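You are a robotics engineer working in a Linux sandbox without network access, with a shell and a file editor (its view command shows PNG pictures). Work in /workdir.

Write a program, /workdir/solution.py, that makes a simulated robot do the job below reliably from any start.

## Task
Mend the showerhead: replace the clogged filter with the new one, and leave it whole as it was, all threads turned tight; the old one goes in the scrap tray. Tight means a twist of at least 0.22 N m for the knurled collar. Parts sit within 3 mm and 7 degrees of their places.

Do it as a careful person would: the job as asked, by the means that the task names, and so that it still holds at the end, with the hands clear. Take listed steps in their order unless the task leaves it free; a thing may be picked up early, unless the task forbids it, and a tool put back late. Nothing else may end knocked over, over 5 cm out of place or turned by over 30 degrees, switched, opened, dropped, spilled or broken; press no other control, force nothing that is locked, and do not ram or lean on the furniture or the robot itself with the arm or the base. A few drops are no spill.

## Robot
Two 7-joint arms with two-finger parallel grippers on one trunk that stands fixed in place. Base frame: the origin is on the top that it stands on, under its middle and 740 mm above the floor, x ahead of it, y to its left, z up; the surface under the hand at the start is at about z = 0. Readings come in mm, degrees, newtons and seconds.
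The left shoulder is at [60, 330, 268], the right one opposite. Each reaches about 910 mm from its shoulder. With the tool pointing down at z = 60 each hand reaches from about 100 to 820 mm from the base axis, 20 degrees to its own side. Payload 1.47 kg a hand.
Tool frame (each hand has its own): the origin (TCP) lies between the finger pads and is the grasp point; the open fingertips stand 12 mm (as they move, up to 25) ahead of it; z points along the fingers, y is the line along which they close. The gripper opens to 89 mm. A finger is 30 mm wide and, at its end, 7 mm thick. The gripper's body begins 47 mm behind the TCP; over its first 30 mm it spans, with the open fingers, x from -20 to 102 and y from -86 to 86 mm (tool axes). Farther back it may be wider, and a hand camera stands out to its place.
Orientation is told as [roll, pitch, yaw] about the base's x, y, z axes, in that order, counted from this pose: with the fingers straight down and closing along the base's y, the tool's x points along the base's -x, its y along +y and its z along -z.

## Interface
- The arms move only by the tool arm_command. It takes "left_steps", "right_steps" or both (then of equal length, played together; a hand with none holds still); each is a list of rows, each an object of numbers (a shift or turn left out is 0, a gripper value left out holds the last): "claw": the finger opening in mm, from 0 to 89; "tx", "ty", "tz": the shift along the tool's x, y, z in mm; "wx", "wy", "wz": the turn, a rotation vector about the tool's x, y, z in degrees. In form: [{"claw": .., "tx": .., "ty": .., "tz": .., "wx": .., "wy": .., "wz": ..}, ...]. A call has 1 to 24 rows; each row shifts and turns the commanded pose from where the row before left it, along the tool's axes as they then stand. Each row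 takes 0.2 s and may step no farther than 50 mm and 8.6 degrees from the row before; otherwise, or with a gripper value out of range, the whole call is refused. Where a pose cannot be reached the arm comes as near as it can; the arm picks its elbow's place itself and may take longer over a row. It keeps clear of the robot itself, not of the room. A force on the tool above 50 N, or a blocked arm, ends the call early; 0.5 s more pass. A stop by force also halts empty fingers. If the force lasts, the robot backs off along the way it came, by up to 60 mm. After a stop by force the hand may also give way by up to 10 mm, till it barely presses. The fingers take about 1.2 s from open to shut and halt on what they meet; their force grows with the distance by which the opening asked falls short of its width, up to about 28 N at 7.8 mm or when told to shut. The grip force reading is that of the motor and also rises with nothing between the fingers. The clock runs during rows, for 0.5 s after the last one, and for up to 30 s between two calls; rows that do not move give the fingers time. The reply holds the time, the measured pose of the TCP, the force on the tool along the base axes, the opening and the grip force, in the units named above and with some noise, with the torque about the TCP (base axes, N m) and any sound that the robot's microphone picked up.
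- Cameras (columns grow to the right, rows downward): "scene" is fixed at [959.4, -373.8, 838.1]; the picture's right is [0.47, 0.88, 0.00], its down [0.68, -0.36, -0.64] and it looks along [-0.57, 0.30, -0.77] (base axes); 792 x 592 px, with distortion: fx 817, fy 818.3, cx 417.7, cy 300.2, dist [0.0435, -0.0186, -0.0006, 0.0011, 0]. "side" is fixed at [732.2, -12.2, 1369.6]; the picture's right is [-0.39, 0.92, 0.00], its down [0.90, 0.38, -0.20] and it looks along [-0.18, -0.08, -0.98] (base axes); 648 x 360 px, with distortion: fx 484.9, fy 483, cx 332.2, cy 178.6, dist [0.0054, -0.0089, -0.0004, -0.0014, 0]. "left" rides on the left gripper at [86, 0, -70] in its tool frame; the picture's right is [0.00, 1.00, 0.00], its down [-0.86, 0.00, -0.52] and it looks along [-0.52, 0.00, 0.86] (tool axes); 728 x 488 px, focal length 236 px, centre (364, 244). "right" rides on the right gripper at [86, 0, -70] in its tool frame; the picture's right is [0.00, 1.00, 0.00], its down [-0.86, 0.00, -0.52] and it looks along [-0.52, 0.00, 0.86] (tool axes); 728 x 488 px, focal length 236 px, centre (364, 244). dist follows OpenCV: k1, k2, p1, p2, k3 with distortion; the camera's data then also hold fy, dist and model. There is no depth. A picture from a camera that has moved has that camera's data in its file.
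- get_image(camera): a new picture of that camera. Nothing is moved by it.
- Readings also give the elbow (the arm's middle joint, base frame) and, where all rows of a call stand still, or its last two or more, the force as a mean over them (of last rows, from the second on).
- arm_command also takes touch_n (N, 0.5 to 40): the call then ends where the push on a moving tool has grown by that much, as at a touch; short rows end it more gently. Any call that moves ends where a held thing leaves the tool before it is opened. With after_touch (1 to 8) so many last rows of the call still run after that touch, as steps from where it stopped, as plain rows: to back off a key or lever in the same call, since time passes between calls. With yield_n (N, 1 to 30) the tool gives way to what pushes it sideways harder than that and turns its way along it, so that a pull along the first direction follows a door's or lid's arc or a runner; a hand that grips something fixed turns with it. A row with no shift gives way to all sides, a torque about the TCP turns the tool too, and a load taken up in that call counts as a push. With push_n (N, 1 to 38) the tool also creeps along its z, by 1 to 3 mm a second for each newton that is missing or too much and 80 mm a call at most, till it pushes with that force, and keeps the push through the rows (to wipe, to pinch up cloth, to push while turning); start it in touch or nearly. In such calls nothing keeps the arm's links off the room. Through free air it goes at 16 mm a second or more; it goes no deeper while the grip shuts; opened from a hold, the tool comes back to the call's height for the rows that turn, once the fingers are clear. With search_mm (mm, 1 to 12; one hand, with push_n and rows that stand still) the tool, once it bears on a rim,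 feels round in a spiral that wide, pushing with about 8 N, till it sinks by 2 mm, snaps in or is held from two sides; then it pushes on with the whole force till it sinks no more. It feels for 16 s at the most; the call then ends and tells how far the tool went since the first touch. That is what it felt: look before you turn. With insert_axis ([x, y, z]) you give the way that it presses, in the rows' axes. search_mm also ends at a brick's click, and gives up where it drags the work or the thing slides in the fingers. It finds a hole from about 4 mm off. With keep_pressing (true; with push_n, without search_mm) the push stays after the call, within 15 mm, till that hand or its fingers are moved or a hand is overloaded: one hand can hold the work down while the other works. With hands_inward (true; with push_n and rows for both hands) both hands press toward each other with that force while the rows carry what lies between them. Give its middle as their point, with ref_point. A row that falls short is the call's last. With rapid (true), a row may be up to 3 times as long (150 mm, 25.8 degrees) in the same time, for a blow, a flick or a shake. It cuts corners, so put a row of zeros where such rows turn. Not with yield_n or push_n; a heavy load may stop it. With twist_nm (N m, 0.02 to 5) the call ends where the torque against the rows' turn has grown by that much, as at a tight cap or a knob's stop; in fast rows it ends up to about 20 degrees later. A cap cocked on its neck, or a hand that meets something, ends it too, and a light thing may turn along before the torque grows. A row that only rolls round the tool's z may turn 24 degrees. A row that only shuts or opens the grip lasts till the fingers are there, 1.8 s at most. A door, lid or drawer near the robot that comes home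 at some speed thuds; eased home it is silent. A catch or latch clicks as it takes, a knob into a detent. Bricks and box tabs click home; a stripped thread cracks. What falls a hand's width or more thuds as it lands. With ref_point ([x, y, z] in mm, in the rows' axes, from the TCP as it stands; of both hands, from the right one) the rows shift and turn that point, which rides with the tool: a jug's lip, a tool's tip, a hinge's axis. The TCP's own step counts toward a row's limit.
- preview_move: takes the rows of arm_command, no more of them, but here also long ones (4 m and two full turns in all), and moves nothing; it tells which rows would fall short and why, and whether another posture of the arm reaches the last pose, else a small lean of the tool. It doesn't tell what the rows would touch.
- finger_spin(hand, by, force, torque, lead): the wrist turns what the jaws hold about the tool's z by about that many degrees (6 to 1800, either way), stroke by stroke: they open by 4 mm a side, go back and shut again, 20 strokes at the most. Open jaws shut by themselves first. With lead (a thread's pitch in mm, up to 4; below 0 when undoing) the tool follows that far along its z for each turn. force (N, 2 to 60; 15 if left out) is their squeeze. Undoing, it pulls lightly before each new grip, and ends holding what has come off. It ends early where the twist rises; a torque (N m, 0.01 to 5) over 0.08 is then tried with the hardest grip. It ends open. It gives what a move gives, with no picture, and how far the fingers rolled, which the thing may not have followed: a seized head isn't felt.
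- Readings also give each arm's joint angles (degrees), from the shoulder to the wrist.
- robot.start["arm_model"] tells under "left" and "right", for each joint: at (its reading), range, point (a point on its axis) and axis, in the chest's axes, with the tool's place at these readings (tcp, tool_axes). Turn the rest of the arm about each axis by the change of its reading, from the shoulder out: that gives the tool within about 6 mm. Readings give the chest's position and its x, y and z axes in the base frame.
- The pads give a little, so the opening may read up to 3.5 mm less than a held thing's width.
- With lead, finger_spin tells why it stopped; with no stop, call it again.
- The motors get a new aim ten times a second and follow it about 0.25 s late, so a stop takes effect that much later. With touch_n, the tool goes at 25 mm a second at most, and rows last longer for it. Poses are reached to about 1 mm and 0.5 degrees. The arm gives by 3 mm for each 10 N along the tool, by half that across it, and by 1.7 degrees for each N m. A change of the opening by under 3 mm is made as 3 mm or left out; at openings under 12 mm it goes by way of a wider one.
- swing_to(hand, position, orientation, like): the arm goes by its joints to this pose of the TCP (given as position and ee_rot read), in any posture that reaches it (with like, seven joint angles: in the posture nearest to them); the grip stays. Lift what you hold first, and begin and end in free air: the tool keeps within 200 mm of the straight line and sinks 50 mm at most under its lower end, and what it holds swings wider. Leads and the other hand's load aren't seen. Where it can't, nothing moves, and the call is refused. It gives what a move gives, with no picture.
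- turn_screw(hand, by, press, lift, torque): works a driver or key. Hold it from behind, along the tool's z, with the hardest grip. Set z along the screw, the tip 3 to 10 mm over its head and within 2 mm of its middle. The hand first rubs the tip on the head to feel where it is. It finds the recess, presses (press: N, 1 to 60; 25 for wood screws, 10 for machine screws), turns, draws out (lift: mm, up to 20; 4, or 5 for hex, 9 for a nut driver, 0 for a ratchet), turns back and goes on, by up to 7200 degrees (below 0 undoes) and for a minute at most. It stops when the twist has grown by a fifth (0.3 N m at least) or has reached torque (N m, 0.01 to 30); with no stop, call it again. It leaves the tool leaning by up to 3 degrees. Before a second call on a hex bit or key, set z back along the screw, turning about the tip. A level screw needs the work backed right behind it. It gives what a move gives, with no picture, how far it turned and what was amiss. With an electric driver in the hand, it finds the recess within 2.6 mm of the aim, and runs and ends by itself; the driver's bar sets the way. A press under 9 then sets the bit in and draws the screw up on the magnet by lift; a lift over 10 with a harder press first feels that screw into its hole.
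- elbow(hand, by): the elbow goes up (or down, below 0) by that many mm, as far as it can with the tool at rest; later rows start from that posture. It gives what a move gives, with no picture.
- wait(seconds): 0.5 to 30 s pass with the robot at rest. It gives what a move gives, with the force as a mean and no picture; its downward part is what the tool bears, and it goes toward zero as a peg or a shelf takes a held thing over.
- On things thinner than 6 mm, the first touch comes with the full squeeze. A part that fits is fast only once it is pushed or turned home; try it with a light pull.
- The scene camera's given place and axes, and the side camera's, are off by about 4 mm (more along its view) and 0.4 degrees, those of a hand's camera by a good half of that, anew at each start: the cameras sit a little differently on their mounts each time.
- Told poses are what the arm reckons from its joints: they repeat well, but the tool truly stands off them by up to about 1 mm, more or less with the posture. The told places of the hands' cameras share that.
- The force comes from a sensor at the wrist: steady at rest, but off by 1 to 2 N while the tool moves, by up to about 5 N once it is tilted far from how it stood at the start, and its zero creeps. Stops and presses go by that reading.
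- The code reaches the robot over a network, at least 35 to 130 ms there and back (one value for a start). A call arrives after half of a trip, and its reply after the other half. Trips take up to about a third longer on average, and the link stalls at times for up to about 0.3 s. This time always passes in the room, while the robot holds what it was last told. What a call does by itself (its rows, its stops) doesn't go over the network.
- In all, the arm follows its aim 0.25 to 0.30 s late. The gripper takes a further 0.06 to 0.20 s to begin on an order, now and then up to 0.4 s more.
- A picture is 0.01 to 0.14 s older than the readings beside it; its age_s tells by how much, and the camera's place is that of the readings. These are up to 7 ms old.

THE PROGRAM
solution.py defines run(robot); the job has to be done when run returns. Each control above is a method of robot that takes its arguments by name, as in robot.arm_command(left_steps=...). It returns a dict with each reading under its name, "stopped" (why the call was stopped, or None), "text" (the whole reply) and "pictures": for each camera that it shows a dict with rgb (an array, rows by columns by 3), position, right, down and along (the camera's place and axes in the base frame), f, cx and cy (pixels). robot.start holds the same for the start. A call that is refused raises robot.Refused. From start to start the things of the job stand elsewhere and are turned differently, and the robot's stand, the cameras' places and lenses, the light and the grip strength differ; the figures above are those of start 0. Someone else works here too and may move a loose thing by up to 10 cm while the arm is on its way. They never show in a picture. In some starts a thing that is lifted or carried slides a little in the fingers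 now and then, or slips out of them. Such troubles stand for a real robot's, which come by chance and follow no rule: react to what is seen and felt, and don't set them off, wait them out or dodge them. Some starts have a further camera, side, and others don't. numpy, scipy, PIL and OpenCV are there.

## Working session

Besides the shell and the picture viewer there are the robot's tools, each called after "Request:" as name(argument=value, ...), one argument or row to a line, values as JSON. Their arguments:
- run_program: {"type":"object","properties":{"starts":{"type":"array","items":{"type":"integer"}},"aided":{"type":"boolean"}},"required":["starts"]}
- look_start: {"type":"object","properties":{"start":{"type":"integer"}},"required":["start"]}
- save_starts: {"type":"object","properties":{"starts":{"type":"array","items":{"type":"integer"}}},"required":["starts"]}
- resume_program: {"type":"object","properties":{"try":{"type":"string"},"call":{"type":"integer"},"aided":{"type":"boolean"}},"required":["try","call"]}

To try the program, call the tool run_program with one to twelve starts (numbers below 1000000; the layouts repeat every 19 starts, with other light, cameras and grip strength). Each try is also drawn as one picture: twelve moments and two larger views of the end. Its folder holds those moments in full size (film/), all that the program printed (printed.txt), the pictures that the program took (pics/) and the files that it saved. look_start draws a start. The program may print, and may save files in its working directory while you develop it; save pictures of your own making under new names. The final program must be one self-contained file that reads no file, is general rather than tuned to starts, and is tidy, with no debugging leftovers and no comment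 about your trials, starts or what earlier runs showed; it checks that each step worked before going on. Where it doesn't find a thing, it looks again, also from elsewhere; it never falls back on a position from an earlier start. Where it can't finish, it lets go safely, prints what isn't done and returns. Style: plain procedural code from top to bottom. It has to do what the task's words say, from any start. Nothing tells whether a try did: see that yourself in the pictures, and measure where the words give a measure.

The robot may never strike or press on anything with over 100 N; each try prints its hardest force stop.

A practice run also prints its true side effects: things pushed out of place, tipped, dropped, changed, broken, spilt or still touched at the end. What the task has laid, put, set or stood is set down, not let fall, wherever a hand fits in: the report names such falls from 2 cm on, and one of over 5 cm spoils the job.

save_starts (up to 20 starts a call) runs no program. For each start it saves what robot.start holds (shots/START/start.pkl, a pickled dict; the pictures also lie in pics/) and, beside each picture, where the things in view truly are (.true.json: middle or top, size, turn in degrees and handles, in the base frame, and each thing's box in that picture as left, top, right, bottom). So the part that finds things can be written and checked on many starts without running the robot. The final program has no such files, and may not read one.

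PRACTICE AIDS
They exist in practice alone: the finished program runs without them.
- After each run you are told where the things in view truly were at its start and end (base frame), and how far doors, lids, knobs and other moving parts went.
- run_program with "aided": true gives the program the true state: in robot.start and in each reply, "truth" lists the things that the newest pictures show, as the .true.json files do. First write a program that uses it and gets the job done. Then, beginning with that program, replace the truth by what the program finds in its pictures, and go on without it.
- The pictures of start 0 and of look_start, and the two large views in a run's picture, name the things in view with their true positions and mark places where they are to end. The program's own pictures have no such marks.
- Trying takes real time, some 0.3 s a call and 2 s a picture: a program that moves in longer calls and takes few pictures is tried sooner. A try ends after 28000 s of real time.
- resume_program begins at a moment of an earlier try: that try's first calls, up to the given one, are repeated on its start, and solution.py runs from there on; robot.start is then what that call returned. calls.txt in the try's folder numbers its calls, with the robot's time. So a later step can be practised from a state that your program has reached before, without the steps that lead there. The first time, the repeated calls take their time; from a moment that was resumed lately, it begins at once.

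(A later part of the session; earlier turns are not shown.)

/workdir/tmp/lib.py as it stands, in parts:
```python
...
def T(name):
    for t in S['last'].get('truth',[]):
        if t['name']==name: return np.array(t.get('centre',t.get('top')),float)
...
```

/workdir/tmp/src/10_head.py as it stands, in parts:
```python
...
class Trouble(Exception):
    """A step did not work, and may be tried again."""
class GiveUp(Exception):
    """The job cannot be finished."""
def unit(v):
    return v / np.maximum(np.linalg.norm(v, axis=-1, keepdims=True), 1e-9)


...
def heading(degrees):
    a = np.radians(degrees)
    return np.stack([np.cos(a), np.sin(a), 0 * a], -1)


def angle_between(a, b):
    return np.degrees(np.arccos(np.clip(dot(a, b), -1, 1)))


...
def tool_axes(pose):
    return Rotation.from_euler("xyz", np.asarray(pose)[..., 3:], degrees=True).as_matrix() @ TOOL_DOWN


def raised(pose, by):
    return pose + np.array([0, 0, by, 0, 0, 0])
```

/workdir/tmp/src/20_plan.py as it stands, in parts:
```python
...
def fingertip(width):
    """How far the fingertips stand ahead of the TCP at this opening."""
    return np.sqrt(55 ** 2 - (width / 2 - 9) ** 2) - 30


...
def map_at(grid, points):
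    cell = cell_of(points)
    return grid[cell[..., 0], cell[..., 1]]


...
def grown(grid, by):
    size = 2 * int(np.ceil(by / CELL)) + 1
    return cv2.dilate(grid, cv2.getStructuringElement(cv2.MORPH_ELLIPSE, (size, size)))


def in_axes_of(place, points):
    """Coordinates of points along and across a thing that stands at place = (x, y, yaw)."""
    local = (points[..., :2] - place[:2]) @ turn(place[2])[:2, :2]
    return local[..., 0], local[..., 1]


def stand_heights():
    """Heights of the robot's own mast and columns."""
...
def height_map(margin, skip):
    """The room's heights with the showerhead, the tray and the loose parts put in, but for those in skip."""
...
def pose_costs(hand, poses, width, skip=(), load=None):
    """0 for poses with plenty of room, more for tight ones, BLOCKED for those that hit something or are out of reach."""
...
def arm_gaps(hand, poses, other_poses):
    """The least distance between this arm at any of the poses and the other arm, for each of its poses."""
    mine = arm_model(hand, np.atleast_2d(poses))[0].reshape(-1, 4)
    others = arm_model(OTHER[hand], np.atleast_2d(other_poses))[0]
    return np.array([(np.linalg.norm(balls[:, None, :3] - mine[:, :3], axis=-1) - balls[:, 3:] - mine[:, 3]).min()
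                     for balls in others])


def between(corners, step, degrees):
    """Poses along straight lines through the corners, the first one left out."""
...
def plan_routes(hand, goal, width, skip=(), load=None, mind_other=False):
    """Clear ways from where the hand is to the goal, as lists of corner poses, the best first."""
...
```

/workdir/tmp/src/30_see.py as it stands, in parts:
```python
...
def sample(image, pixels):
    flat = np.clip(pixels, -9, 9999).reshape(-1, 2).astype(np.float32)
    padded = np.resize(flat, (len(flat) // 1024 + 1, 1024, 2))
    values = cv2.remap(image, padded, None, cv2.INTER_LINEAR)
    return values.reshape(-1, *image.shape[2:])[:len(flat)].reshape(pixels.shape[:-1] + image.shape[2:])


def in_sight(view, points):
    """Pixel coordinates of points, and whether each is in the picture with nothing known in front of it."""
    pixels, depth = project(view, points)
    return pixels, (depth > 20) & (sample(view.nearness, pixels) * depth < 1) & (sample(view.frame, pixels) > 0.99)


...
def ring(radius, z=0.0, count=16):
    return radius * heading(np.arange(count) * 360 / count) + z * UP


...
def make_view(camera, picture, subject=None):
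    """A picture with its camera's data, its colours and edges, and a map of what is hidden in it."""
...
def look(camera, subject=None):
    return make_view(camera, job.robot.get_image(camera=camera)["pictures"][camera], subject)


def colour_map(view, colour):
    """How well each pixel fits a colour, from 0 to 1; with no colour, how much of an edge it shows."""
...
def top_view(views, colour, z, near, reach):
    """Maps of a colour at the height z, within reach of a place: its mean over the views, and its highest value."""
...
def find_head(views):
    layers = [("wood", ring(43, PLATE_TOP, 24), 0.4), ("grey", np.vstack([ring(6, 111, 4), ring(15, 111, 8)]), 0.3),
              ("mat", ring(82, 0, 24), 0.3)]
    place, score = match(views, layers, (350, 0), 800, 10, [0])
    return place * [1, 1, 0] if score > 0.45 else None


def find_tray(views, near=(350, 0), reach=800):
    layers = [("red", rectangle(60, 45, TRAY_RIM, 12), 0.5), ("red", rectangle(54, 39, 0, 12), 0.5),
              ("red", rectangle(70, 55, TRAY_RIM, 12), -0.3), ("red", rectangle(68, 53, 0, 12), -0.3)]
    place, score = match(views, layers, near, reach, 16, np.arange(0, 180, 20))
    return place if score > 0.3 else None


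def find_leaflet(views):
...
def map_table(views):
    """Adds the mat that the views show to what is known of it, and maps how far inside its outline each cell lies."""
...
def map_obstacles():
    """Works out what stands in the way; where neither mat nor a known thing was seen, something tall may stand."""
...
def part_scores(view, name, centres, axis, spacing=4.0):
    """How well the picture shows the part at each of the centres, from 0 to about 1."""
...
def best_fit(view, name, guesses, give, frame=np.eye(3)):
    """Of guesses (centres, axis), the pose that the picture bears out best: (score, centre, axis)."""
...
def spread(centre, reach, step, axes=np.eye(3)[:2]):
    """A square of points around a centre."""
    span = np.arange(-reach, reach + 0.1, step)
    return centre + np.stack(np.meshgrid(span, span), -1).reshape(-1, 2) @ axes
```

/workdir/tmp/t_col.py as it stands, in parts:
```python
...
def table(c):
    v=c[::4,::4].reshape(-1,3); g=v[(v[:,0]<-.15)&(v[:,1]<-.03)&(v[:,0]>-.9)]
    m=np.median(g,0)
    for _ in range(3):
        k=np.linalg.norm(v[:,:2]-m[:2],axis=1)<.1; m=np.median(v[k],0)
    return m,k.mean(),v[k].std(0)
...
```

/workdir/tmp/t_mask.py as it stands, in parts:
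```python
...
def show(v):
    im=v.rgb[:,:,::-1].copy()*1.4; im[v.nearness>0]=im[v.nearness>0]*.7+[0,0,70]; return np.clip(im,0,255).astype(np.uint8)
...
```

```bash
cd /workdir; cat > tmp/src/40_move.py <<'EOF'
# ---------------------------------------------------------------- moving the arms

def tool_pose(hand):
    """The measured pose, with its yaw counted on from the one last asked for."""
    pose = np.array([*job.reading[hand + "_position"], *job.reading[hand + "_ee_rot"]], float)
    if hand in job.aim:
        pose[5] = job.aim[hand][5] + wrapped(pose[5] - job.aim[hand][5])
    return pose


def part_pose(name):
    """A part's middle and axis in the base frame, also while it is held."""
    part = job.parts[name]
    if part.where != "hand":
        return part.centre, part.axis
    pose = tool_pose(part.hand)
    return pose[:3] + tool_axes(pose) @ part.centre, tool_axes(pose) @ part.axis


def held_by(hand):
    return next((name for name, part in job.parts.items() if part.where == "hand" and part.hand == hand), None)


def leave(name, where):
    """Notes that a part is no longer in the hand."""
    part = job.parts[name]
    part.centre, part.axis = part_pose(name)
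    part.where = where


def call(control, **arguments):
    try:
        reply = getattr(job.robot, control)(**arguments)
    except job.robot.Refused as refusal:
        raise Trouble(f"the robot refused a call: {refusal}")
    if control != "preview_move":
        job.reading.update((key, value) for key, value in reply.items() if key.startswith(("left_", "right_")))
    return reply


def rows_along(poses):
    rows = []
    for a, b in zip(poses, poses[1:]):
        axes = tool_axes(a)
        step = [*((b - a)[:3] @ axes), *Rotation.from_matrix(axes.T @ tool_axes(b)).as_rotvec(degrees=True)]
        rows.append(dict(zip(("tx", "ty", "tz", "wx", "wy", "wz"), map(float, step))))
    return rows


def check_hold(hand):
    """Raises Trouble if the part that the hand held has left it."""
    name = held_by(hand)
    if name and job.reading[hand + "_width"] < job.parts[name].width - 6:
        call("wait", seconds=2)
        if job.reading[hand + "_width"] < 4:
            leave(name, "lost")
            raise Trouble(f"the {name} slipped out of the fingers")
        job.parts[name].width = job.reading[hand + "_width"]


def move(hand, *corners, claw=None, step=40, **options):
    """Sets the jaws, then goes in straight lines through the corners. True if a touch or twist, as asked, ended it."""
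    corners = np.array([job.aim[hand], *corners], float)
    corners[:, 5] = np.unwrap(corners[:, 5], period=360)
    poses = np.vstack([corners[0], between(corners, step, 8.2)])
    for first in range(0, len(poses) - 1, 23):
        path = poses[first:first + 24]
        rows = [{"claw": float(claw)}] * (claw is not None and first == 0) + rows_along(path)
        reply = call("arm_command", **{hand + "_steps": rows}, **options)
        stopped = reply["stopped"] or ""
        job.aim[hand] = path[-1]
        if "row's line" in stopped:
            line = np.vstack([path[0], between(path, 0.2, 0.2)])
            job.aim[hand] = line[np.argmin(np.linalg.norm(line - tool_pose(hand), axis=1))]
        elif stopped or any("out of reach" in key for key in reply):
            job.aim[hand] = tool_pose(hand)
            check_hold(hand)
            raise Trouble(f"the {hand} arm was held up: {stopped or 'out of reach'}")
        check_hold(hand)
        if stopped:
            return True
    return False


def set_jaws(hand, opening):
    call("arm_command", **{hand + "_steps": [{"claw": float(opening)}]})
    return job.reading[hand + "_width"]


def raise_elbow(hand):
    try:
        call("elbow", hand=hand, by=200)
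    except Trouble:
        return
    job.aim[hand] = tool_pose(hand)
    check_hold(hand)


def follow(hand, route):
    """Takes a route through free air, with a short halt at each corner. False if the arm tells that it cannot."""
    dense = np.vstack([route[0], between(route, 10, 4)])
    some = dense[np.unique(np.linspace(0, len(dense) - 1, 25).round().astype(int))]
    if "every row is in reach" not in call("preview_move", **{hand + "_steps": rows_along(some)})["text"]:
        return False
    corners = [route[0]] + [b for a, b in zip(route, route[1:]) if abs(b - a).max() > 0.01]
    step = 25 if held_by(hand) else 40
    move(hand, *between(np.repeat(corners, 2, axis=0), step - 0.1, 8)[len(corners) > 1:], step=step)
    job.aim[hand] = job.aim[hand] + 0.4 * (tool_pose(hand) - job.aim[hand])
    return True


def lookouts(hand, target):
    """Poses high over the table with the hand's camera toward a point, and what speaks against each."""
    places = spread(SHOULDER[hand] * [1, 1, 0], 650, 50)
    places = places[map_at(job.inside, places) > 40]
    poses = np.vstack([poses_at(places + z * UP, 0, bearing(target - places)) for z in (340, 420)])
    costs = pose_costs(hand, poses, 89) + np.linalg.norm(poses[:, :3] - job.aim[hand][:3], axis=1) / 150
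    return poses[costs < BLOCKED], costs[costs < BLOCKED]


def make_way(hand, path):
    """Takes the idle hand away from a path of the other one."""
    poses, costs = lookouts(hand, job.head if job.head is not None else path[-1][:3])
    gaps = arm_gaps(OTHER[hand], path, poses)
    costs = costs + np.clip(200 - gaps, 0, None) / 20 + BLOCKED * (gaps < 30)
    for i in np.argsort(costs)[:8]:
        if costs[i] < BLOCKED:
            for route in plan_routes(hand, poses[i], job.reading[hand + "_width"], mind_other=True)[:2]:
                if follow(hand, route):
                    return
    raise Trouble(f"the {hand} arm cannot get out of the way")


def travel(hand, goal, then=None):
    """Takes the hand to a pose in free air by a clear route; the other arm makes way, also for the pose after it."""
    if abs(job.reading[hand + "_joint angles"][2]) > 25:
        raise_elbow(hand)
    name, load = held_by(hand), None
    if name:
        load = job.parts[name].centre + body_points(name, job.parts[name].axis)
    for route in plan_routes(hand, goal, job.reading[hand + "_width"], load)[:4]:
        path = np.vstack([between(route, 50, 25), goal if then is None else then])
        if arm_gaps(hand, path, job.aim[OTHER[hand]])[0] < 25:
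            make_way(OTHER[hand], path)
        if follow(hand, route):
            return
    raise Trouble(f"the {hand} hand finds no way to {goal.round()}")


def look_toward(hand, target):
    """Takes the hand to a high place from which its camera sees a point well; it stays put if there is none."""
    poses, costs = lookouts(hand, target)
    costs += abs(np.linalg.norm((poses[:, :3] - target)[:, :2], axis=1) - 180) / 40
    costs += np.clip(60 - arm_gaps(OTHER[hand], job.aim[OTHER[hand]], poses), 0, None) / 10
    for i in np.argsort(costs)[:3]:
        try:
            return travel(hand, poses[i])
        except Trouble:
            continue


def rise(hand):
    """Takes the hand straight up until it and what it holds are clear of the parts."""
    pose = job.aim[hand]
    lowest = lowest_finger(pose, job.reading[hand + "_width"])
    if held_by(hand):
        centre, axis = part_pose(held_by(hand))
        lowest = min(lowest, centre[2] - support(held_by(hand), axis))
    if lowest < clear_height(pose):
        move(hand, raised(pose, clear_height(pose) - lowest), step=15)


EOF
cat > tmp/src/50_find.py <<'EOF'
# ---------------------------------------------------------------- finding things

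def look_around(subject=None):
    views = [look(camera, subject) for camera in job.cameras]
    map_table(views)
    return views


def somewhere(near, reach):
    """A point of the table, picked by chance."""
    places = spread(near * [1, 1, 0], reach, reach / 5)
    return places[np.argmax((map_at(job.inside, places) > 60) + job.dice.random(len(places)))]


def survey(start):
    """Finds the showerhead, the tray and the leaflet, from as many places as it takes."""
    first = [make_view(camera, picture) for camera, picture in start["pictures"].items()]
    map_table(first)
    job.head, job.leaflet = find_head(first), find_leaflet(first)
    map_obstacles()
    for hand in SHOULDER:
        raise_elbow(hand)
    for attempt in range(6):
        for hand, shoulder in SHOULDER.items():
            look_toward(hand, somewhere(shoulder * [6, 0.5, 0], 350) if attempt else shoulder * [2, 0.3, 0])
        views = first + look_around()
        job.head, job.tray, job.leaflet = find_head(views), find_tray(views), find_leaflet(views)
        map_obstacles()
        if job.head is not None and job.tray is not None:
            for name in ("collar", "face", "disc", "old filter"):
                job.parts[name].centre = seat_of(name)
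            return
    raise GiveUp(f"the {'showerhead' if job.head is None else 'scrap tray'} was not found")


def seat_of(name):
    return job.head + SHAPES[name].seat * UP


def floor_at(point):
    """What a part at this point would lie on: (its name, its height)."""
    along, across = in_axes_of(job.tray, point)
    if abs(along) < 63 and abs(across) < 48:
        return "tray", TRAY_FLOOR
    return "table", PLATE_TOP * (np.linalg.norm((point - job.head)[:2]) < 58)


def tilted(tilts, count):
    return [np.cos(np.radians(t)) * UP + np.sin(np.radians(t)) * h for t in tilts for h in ring(1, 0, count)]


def resting_poses(name, point, reach, step, axes=None):
    """Guesses (centres, axis) for a part on the floor near a point: standing, upside down or lying."""
    axes = axes or [UP] + [-UP] * (name == "face") + tilted([90], 16)
    floor = point * [1, 1, 0] + floor_at(point)[1] * UP
    return [(spread(floor + support(name, axis) * UP, reach, step), axis) for axis in axes]


def sight(name, hand, reach):
    """Measures a part in a close picture, as at rest or else as lying crooked. Raises Trouble if it does not show."""
    part, view = job.parts[name], look(hand, name)
    if part.where == "head":
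        heights = [job.collar_height] if name == "collar" else [SHAPES[name].seat]
        guesses = [(spread(job.head + z * UP, 3, 1), UP) for z in heights]
        crooked = [(np.vstack([spread(job.head + z * UP, 9, 3) for z in np.arange(heights[0], 130, 4)]), axis)
                   for axis in [UP] + tilted([15, 30], 8)]
    elif reach > 8:
        guesses = resting_poses(name, part.centre, reach, 2)
        crooked = resting_poses(name, part.centre, reach, 3, tilted([18, 40, 70, 110] + [160] * (name == "face"), 10))
    else:
        guesses, crooked = [(spread(part.centre, reach, 1), part.axis)], []
    score, centre, axis = best_fit(view, name, guesses, (3, 3, 0.4, 1, 1, 6))
    if score < 0.5 and crooked:
        other = best_fit(view, name, crooked + guesses, (4, 4, 4, 8, 8, 8))
        if other[0] > score + 0.1:
            score, centre, axis = other
    if score < 0.28:
        part.where = "lost"
        raise Trouble(f"the {name} is not where it was expected")
    part.centre, part.axis = centre, axis if name == "face" or "filter" in name or axis[2] > 0 else -axis
    if part.where != "head":
        part.where = floor_at(centre)[0]


def likely_places(view, name, near, count):
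    """The places of the table where this picture shows most of a part's colour, those near a point first."""
    shape = SHAPES[name]
    cue = cv2.GaussianBlur(top_view([view], shape.colour, 0.6 * shape.height, (250, 0), 950)[1], (0, 0), 10 / CELL)
    cue *= (job.inside > 0) & (stand_heights() < 60)
    if near is not None:
        cue /= 1 + (np.linalg.norm(job.cells - near[:2], axis=-1) / 350) ** 2
    peaks = (cue >= grown(cue, 28)) & (cue > 0.03)
    return [np.r_[place, 0] for place in job.cells[peaks][np.argsort(-cue[peaks])[:count]]]


def spot_part(name, views):
    """The place where the pictures together show a part best: (score, centre, axis)."""
    part, found = job.parts[name], [(0, None, None)]
    for view in views:
        for place in likely_places(view, name, part.centre, 5):
            guesses = resting_poses(name, place, 21, 3)
            scores = [part_scores(view, name, centres, axis, 6) for centres, axis in guesses]
            best = np.argmax([s.max() for s in scores])
            centre, axis = guesses[best][0][scores[best].argmax()], guesses[best][1]
            if scores[best].max() > 0.2 and all(np.linalg.norm(centre - miss) > 25 for miss in part.misses):
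                each = [part_scores(other, name, spread(centre, 12, 2), axis).max() for other in views
                        if in_sight(other, spread(centre, 10, 10))[1].mean() > 0.7]
                found.append((sum(each) / (len(each) + 0.5), centre, axis))
    return max(found, key=lambda item: item[0])


def search(name):
    """Looks for a part that is not where it was, from new places each time, until it shows."""
    part = job.parts[name]
    if part.centre is not None and np.linalg.norm((part.centre - job.head)[:2]) < 45:
        travel(job.hand, poses_at(job.head + 175 * UP, 0, job.yaws.mean())[0])
        part.where = "head"
        try:
            return sight(name, job.hand, 0)
        except Trouble:
            pass
    near = job.head if part.centre is None else part.centre
    for attempt in range(8):
        if attempt:
            for hand in SHOULDER:
                look_toward(hand, somewhere(near, 60 * attempt))
        score, centre, axis = spot_part(name, look_around(name))
        if score > (0.3 if attempt < 3 else 0.22):
            part.where, part.centre, part.axis, part.unconfirmed = floor_at(centre)[0], centre, axis, True
            return map_obstacles()
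    raise GiveUp(f"the {name} was not found")


def check_grip(name):
    """Measures how a part sits in the fingers, where it may have slid or turned."""
    part = job.parts[name]
    view = look(part.hand, name)
    middle, plane = view.tcp + view.tool @ part.centre, view.tool.T[::2]
    score, centre, axis = best_fit(view, name, [(spread(middle, 2, 1, plane), view.tool @ part.axis)],
                                   (1, 0.3, 0.4, 0.3, 1, 0.3), view.tool)
    turns = Rotation.from_euler("y", np.arange(-40, 41, 8)[:, None], degrees=True)
    guesses = [(spread(middle, 20, 2, plane), view.tool @ axis) for axis in turns.apply(part.axis)]
    other = best_fit(view, name, guesses, (3, 0.3, 3, 0.3, 6, 0.3), view.tool)
    if other[0] > max(score + 0.06, 0.3):
        score, centre, axis = other
    if score > 0.3:
        part.centre, part.axis = (centre - view.tcp) @ view.tool * [1, 0, 1], unit(axis @ view.tool * [1, 0, 1])


def calibrate():
    """Measures the showerhead's axis from several sides, and with it where the working hand's camera truly sits."""
    hand, terms, measured, views = job.hand, [], [], []
    for yaw in np.linspace(*job.view_yaws, 4):
        travel(hand, poses_at(job.head + 150 * UP, 0, yaw)[0])
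        views.append(look(hand, "face"))
        score, centre, _ = best_fit(views[-1], "face", [(spread(seat_of("face"), 18, 1.5), UP)], (4, 4, 4, 0.2, 0.2, 0.2))
        if score > 0.35:
            terms.append(np.c_[np.eye(3)[:, :2], -views[-1].tool])
            measured.append(centre - SHAPES["face"].seat * UP)
            job.head = centre * [1, 1, 0]
    if len(terms) < 3:
        raise Trouble("the spray face does not show from close by")
    terms, measured = np.vstack(terms + [0.1 * np.eye(5)[2:]]), np.concatenate(measured + [np.zeros(3)])
    x, y, *error = np.linalg.lstsq(terms, measured, rcond=None)[0]
    job.head, job.mount_error[hand] = np.array([x, y, 0]), job.mount_error[hand] + error
    for name, part in job.parts.items():
        if part.where == "head":
            part.centre = seat_of(name)
    map_table(views)
    map_obstacles()


EOF
cat > tmp/src/60_carry.py <<'EOF'
# ---------------------------------------------------------------- picking up and putting down

def opening_for(name):
    return SHAPES[name].width + 19


def way_down_costs(hand, poses, name, skip):
    """What speaks against going straight down to each pose with the jaws open for a part."""
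    width = opening_for(name)
    above = poses + np.outer(np.maximum(clear_height(poses) - lowest_finger(poses, width), 0), [0, 0, 1, 0, 0, 0])
    costs = np.maximum(pose_costs(hand, poses, width, skip), pose_costs(hand, above, width))
    whim = job.doubt * (1 + np.cos(np.radians(poses[:, 5] + 7 * poses[:, 4] + 97 * job.doubt)))
    return costs + abs(poses[:, 4]) / 6 + whim


def grasp_poses(name, pitches, yaws):
    """Poses in which the jaws take a part across its axis; a part that leans or lies decides the yaw."""
    part, shape = job.parts[name], SHAPES[name]
    if abs(part.axis[2]) < 0.97:
        yaws = yaws + wrapped(2 * (bearing(part.axis) - yaws)) / 2
    poses = poses_at(part.centre, pitches, yaws)
    standing = abs(part.axis[2]) > 0.7
    corner = -15 * np.clip(poses[:, 4] / 45, -1, 1) * standing
    anchor = np.c_[corner, 0 * corner, 0 * corner + fingertip(shape.width) - (0 if standing else 9)]
    poses[:, :3] -= (tool_axes(poses) @ anchor[..., None])[..., 0]
    lowest, floor = lowest_finger(poses, shape.width), part.centre[2] - support(name, part.axis)
    poses[:, 2] += np.maximum(part.centre[2] + shape.grip if standing else lowest, floor + 1) - lowest
    return poses


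def setting_poses(name, centre, axis, floors, pitch, yaws):
    """Poses in which a part, held at (centre, axis) in the tool's axes, just reaches points of a floor."""
    poses = poses_at(np.repeat(floors, len(yaws), axis=0), pitch, np.tile(yaws, len(floors)))
    axes = tool_axes(poses)
    poses[:, :3] += support(name, axes[0] @ axis) * UP - axes @ centre
    return poses


def upright_pitch(axis):
    """The pitch at which a part whose axis lies so in the tool's axes stands upright."""
    return np.degrees(np.arctan2(axis[0], -axis[2]))


def free_spots(name, next_hand):
    """Free places on the mat near the showerhead that a hand reaches well, and what speaks against each."""
    taken = (height_map(3, (name,)) > 0) | (job.inside < 40) | (grown(job.mat.astype(np.uint8), 8) == 0)
    places = spread(job.head, 360, 24)
    room = CELL * map_at(cv2.distanceTransform(1 - taken.astype(np.uint8), cv2.DIST_L2, 5), places)
    away = np.linalg.norm(places - job.head, axis=1)
    reach = np.linalg.norm((places - SHOULDER[next_hand])[:, :2], axis=1)
    costs = away / 50 + np.clip(75 - room, 0, None) / 6 + np.clip(abs(reach - 460) - 180, 0, None) / 5
    costs[(room < 45) | (away < 115)] = BLOCKED
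    for spoiled in job.spoiled:
        costs[np.linalg.norm((places - spoiled)[:, :2], axis=1) < 70] = BLOCKED
    best = np.argsort(costs)[:30]
    return places[best], costs[best]


def choose_setting(name, hand, centre, axis, goal, yaw):
    """Where and how best to put down a held part: at its goal or, to take it anew, on the table. (cost, where, pose)"""
    upright, yaws = upright_pitch(axis), yaw + np.arange(-180, 180, 20)
    options = []
    if goal == "head" and hand == job.hand and abs(upright) < 32:
        options.append((0, "head", upright, [seat_of(name) - SHAPES[name].height / 2 * UP], [0]))
    if goal == "tray":
        floors = job.tray * [1, 1, 0] + TRAY_FLOOR * UP + np.outer([0, -20, 20], heading(job.tray[2]))
        options += [(min(abs(pitch - upright) / 3, 12), "tray", pitch, floors, [0, 3, 3])
                    for pitch in (upright, 0, -20, -40, 20, 40) if -50 < pitch < 68]
    for tilt, penalty in ((0, 0), (90, 40), (-90, 40), (180, 80)):
        if -50 < wrapped(upright + tilt) < 68:
            options.append((penalty + 40 * (goal != "table"), "table", wrapped(upright + tilt), None, None))
    best = (BLOCKED, None, None)
    for penalty, where, pitch, floors, floor_costs in sorted(options, key=lambda option: option[0]):
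        if penalty >= best[0]:
            break
        if where == "table":
            floors, floor_costs = free_spots(name, OTHER[hand] if goal == "tray" else job.hand)
        poses = setting_poses(name, centre, axis, floors, pitch, yaws)
        poses[:, 2] += np.maximum(floors[0][2] + 0.5 - lowest_finger(poses, SHAPES[name].width), 0)
        costs = way_down_costs(hand, poses, name, (name, "head") if where == "head" else (name,))
        costs += penalty + np.repeat(floor_costs, len(yaws)) + abs(poses[:, 5] - yaw) / 40
        if costs.min() < best[0]:
            best = costs.min(), where, poses[costs.argmin()]
    return best


def choose_grasp(name, goal, hands):
    """The grasp from which a part best gets on toward its goal: (cost, hand, pose)."""
    part, options = job.parts[name], []
    skip = (name, "head", "plate") if part.where == "head" else (name, "plate")
    for hand in hands:
        for pitch in (0, 15, -15, 30, -30, 45, -40, 58):
            poses = grasp_poses(name, pitch, part.yaw + np.arange(-180, 180, 15))
            costs = way_down_costs(hand, poses, name, skip) + 2 * (hand != job.hand)
            costs += abs(wrapped(poses[:, 5] - part.yaw)) / 40
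            sides = np.sign(np.round(heading(poses[:, 5]) @ part.axis / 0.4))
            for side in np.unique(sides):
                i = np.argmin(costs + BLOCKED * (sides != side))
                options.append((costs[i], hand, poses[i]))
    best = (BLOCKED, None, None)
    for cost, hand, pose in sorted(options, key=lambda option: option[0]):
        if cost >= best[0]:
            break
        axes = tool_axes(pose)
        cost += choose_setting(name, hand, (part.centre - pose[:3]) @ axes, part.axis @ axes, goal, pose[5])[0]
        if cost < best[0]:
            best = cost, hand, pose
    return best


def pick(name, goal):
    """Takes a part: looks at it from above, goes down around it, looks again, shuts the jaws and lifts it."""
    part, opening = job.parts[name], opening_for(name)
    _, hand, pose = choose_grasp(name, goal, [job.hand] if part.where == "head" else SHOULDER)
    if hand is None:
        map_table([look(camera) for camera in job.cameras])
        map_obstacles()
        raise Trouble(f"there is no room to take the {name}")
    set_jaws(hand, opening)
    travel(hand, raised(pose, max(clear_height(pose) - lowest_finger(pose, opening), 40)), pose)
    centre, axis, unconfirmed, part.unconfirmed = part.centre, part.axis, part.unconfirmed, False
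    try:
        sight(name, hand, 24)
    except Trouble:
        part.misses += [centre] * unconfirmed
        raise
    if np.linalg.norm(part.centre - centre) > 15 or angle_between(part.axis, axis) > 25:
        raise Trouble(f"the {name} lies otherwise than was thought")
    pose = grasp_poses(name, pose[4], pose[5:])[0]
    move(hand, raised(pose, job.aim[hand][2] - pose[2]))
    if move(hand, pose, step=5, touch_n=5):
        if job.aim[hand][2] > pose[2] + 3:
            raise Trouble(f"the fingers met something on the way to the {name}")
        move(hand, raised(job.aim[hand], 1))
    if part.where != "head":
        sight(name, hand, 6)
    pose = tool_pose(hand)
    centre, axis = (part.centre - pose[:3]) @ tool_axes(pose), part.axis @ tool_axes(pose)
    if np.linalg.norm((grasp_poses(name, pose[4], pose[5:])[0] - pose)[:2]) > 3.5:
        raise Trouble(f"the {name} has moved")
    width = set_jaws(hand, 0)
    if not -4 < width - SHAPES[name].width < 7:
        set_jaws(hand, opening)
        raise Trouble(f"the jaws did not shut on the {name}")
    part.where, part.hand, part.width, part.yaw = "hand", hand, width, pose[5]
    part.centre, part.axis = centre * [1, 0, 1], unit(axis * [1, 0, 1])
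    rise(hand)


def let_go(name, where):
    """Opens the jaws, takes the hand up, and looks whether the part has stayed."""
    part = job.parts[name]
    leave(name, where)
    part.yaw = job.aim[part.hand][5]
    set_jaws(part.hand, opening_for(name))
    rise(part.hand)
    sight(name, part.hand, 24)


def hover(name, pose):
    """Takes a held part to a clear height above a pose in which it is to be put down."""
    part = job.parts[name]
    bottom = pose[2] + (tool_axes(pose) @ part.centre)[2] - support(name, tool_axes(pose) @ part.axis)
    travel(part.hand, raised(pose, clear_height(pose) - min(bottom, lowest_finger(pose, part.width))), pose)


def set_down(name, where, pose):
    """Lowers a held part onto the table or into the tray until it touches, if the place is as it was thought to be."""
    part = job.parts[name]
    hand, centre = part.hand, part.centre
    floor = (pose[:3] + tool_axes(pose) @ centre) * [1, 1, 0] + (where == "tray") * TRAY_FLOOR * UP
    hover(name, pose)
    view = check_grip(name)
    if where == "tray":
        tray = find_tray([view] + [look(camera) for camera in job.cameras if camera not in SHOULDER], job.tray, 144)
        if tray is not None and np.linalg.norm((tray - job.tray)[:2]) > 12:
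            job.tray = tray
            raise Trouble("the scrap tray has been moved")
    else:
        pixels, seen = in_sight(view, spread(floor, 32, 4))
        if ((sample(colour_map(view, "mat"), pixels) < 0.15) & seen).mean() > 0.15:
            job.spoiled.append(floor)
            raise Trouble("something lies on the place")
    if np.linalg.norm(part.centre - centre) > 4 or angle_between(part.axis, view.before) > 5:
        raise Trouble(f"the {name} has slid in the fingers")
    move(hand, raised(pose, 25), step=20)
    move(hand, raised(pose, -10), step=2.5, touch_n=4)
    if job.aim[hand][2] > pose[2] + 12:
        job.spoiled.append(floor)
        raise Trouble(f"the {name} met something on the way down")
    let_go(name, where)


def insert(name, pose):
    """Lowers a held part into the showerhead, centred on the part below it, until it is felt to be on its seat."""
    part, hand = job.parts[name], job.hand
    below = SHAPES[name].below
    mouth = job.parts[below].centre if below else job.head
    seat = THREAD_START if name == "collar" else SHAPES[name].seat
    hover(name, pose)
    for shift in [np.zeros(3), np.zeros(3), *(1.8 * ring(1, 0, 4)), *(3.2 * ring(1, 0, 6))]:
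        check_grip(name)
        if abs(upright_pitch(part.axis) - pose[4]) > 8:
            raise Trouble(f"the {name} has turned in the fingers")
        floors = [place * [1, 1, 0] + (z - SHAPES[name].height / 2) * UP
                  for place, z in ((mouth + shift, SHAPES[name].entry + 5), ((mouth + job.head) / 2 + shift / 2, seat - 4))]
        above, home = setting_poses(name, part.centre, part.axis, floors, upright_pitch(part.axis), pose[5:])
        move(hand, raised(above, max(job.aim[hand][2] - above[2], 0)), above, step=15)
        entered = raised(above, -12)
        move(hand, entered, home, step=2, touch_n=6)
        if part_pose(name)[0][2] < seat + 3.5:
            return let_go(name, "head")
        rise(hand)
    raise Trouble(f"the {name} does not go in")


def has_arrived(name, goal):
    part = job.parts[name]
    if goal != "head" or part.where != "head":
        return part.where == goal and not part.unconfirmed
    height = job.collar_height if name == "collar" else SHAPES[name].seat
    return np.linalg.norm(part.centre - job.head - height * UP) < 3.5 and angle_between(part.axis, UP) < 7


def bring(name, goal):
    """Gets a part to the "table", the "tray" or the "head" from wherever it is, in as many goes as it takes."""
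    part, job.doubt = job.parts[name], 0
    for _ in range(25):
        try:
            if part.where == "lost":
                search(name)
            if part.unconfirmed and part.where == goal:
                confirm(name)
            if has_arrived(name, goal):
                return
            if part.where != "hand":
                pick(name, goal)
            _, where, pose = choose_setting(name, part.hand, part.centre, part.axis, goal, part.yaw)
            if where is None:
                raise Trouble(f"there is no room to put down the {name}")
            if where == "head":
                insert(name, pose)
            else:
                set_down(name, where, pose)
        except Trouble as trouble:
            recover(trouble)
    raise GiveUp(f"the {name} could not be brought to the {goal}")


EOF
```

```text
(no output)
```

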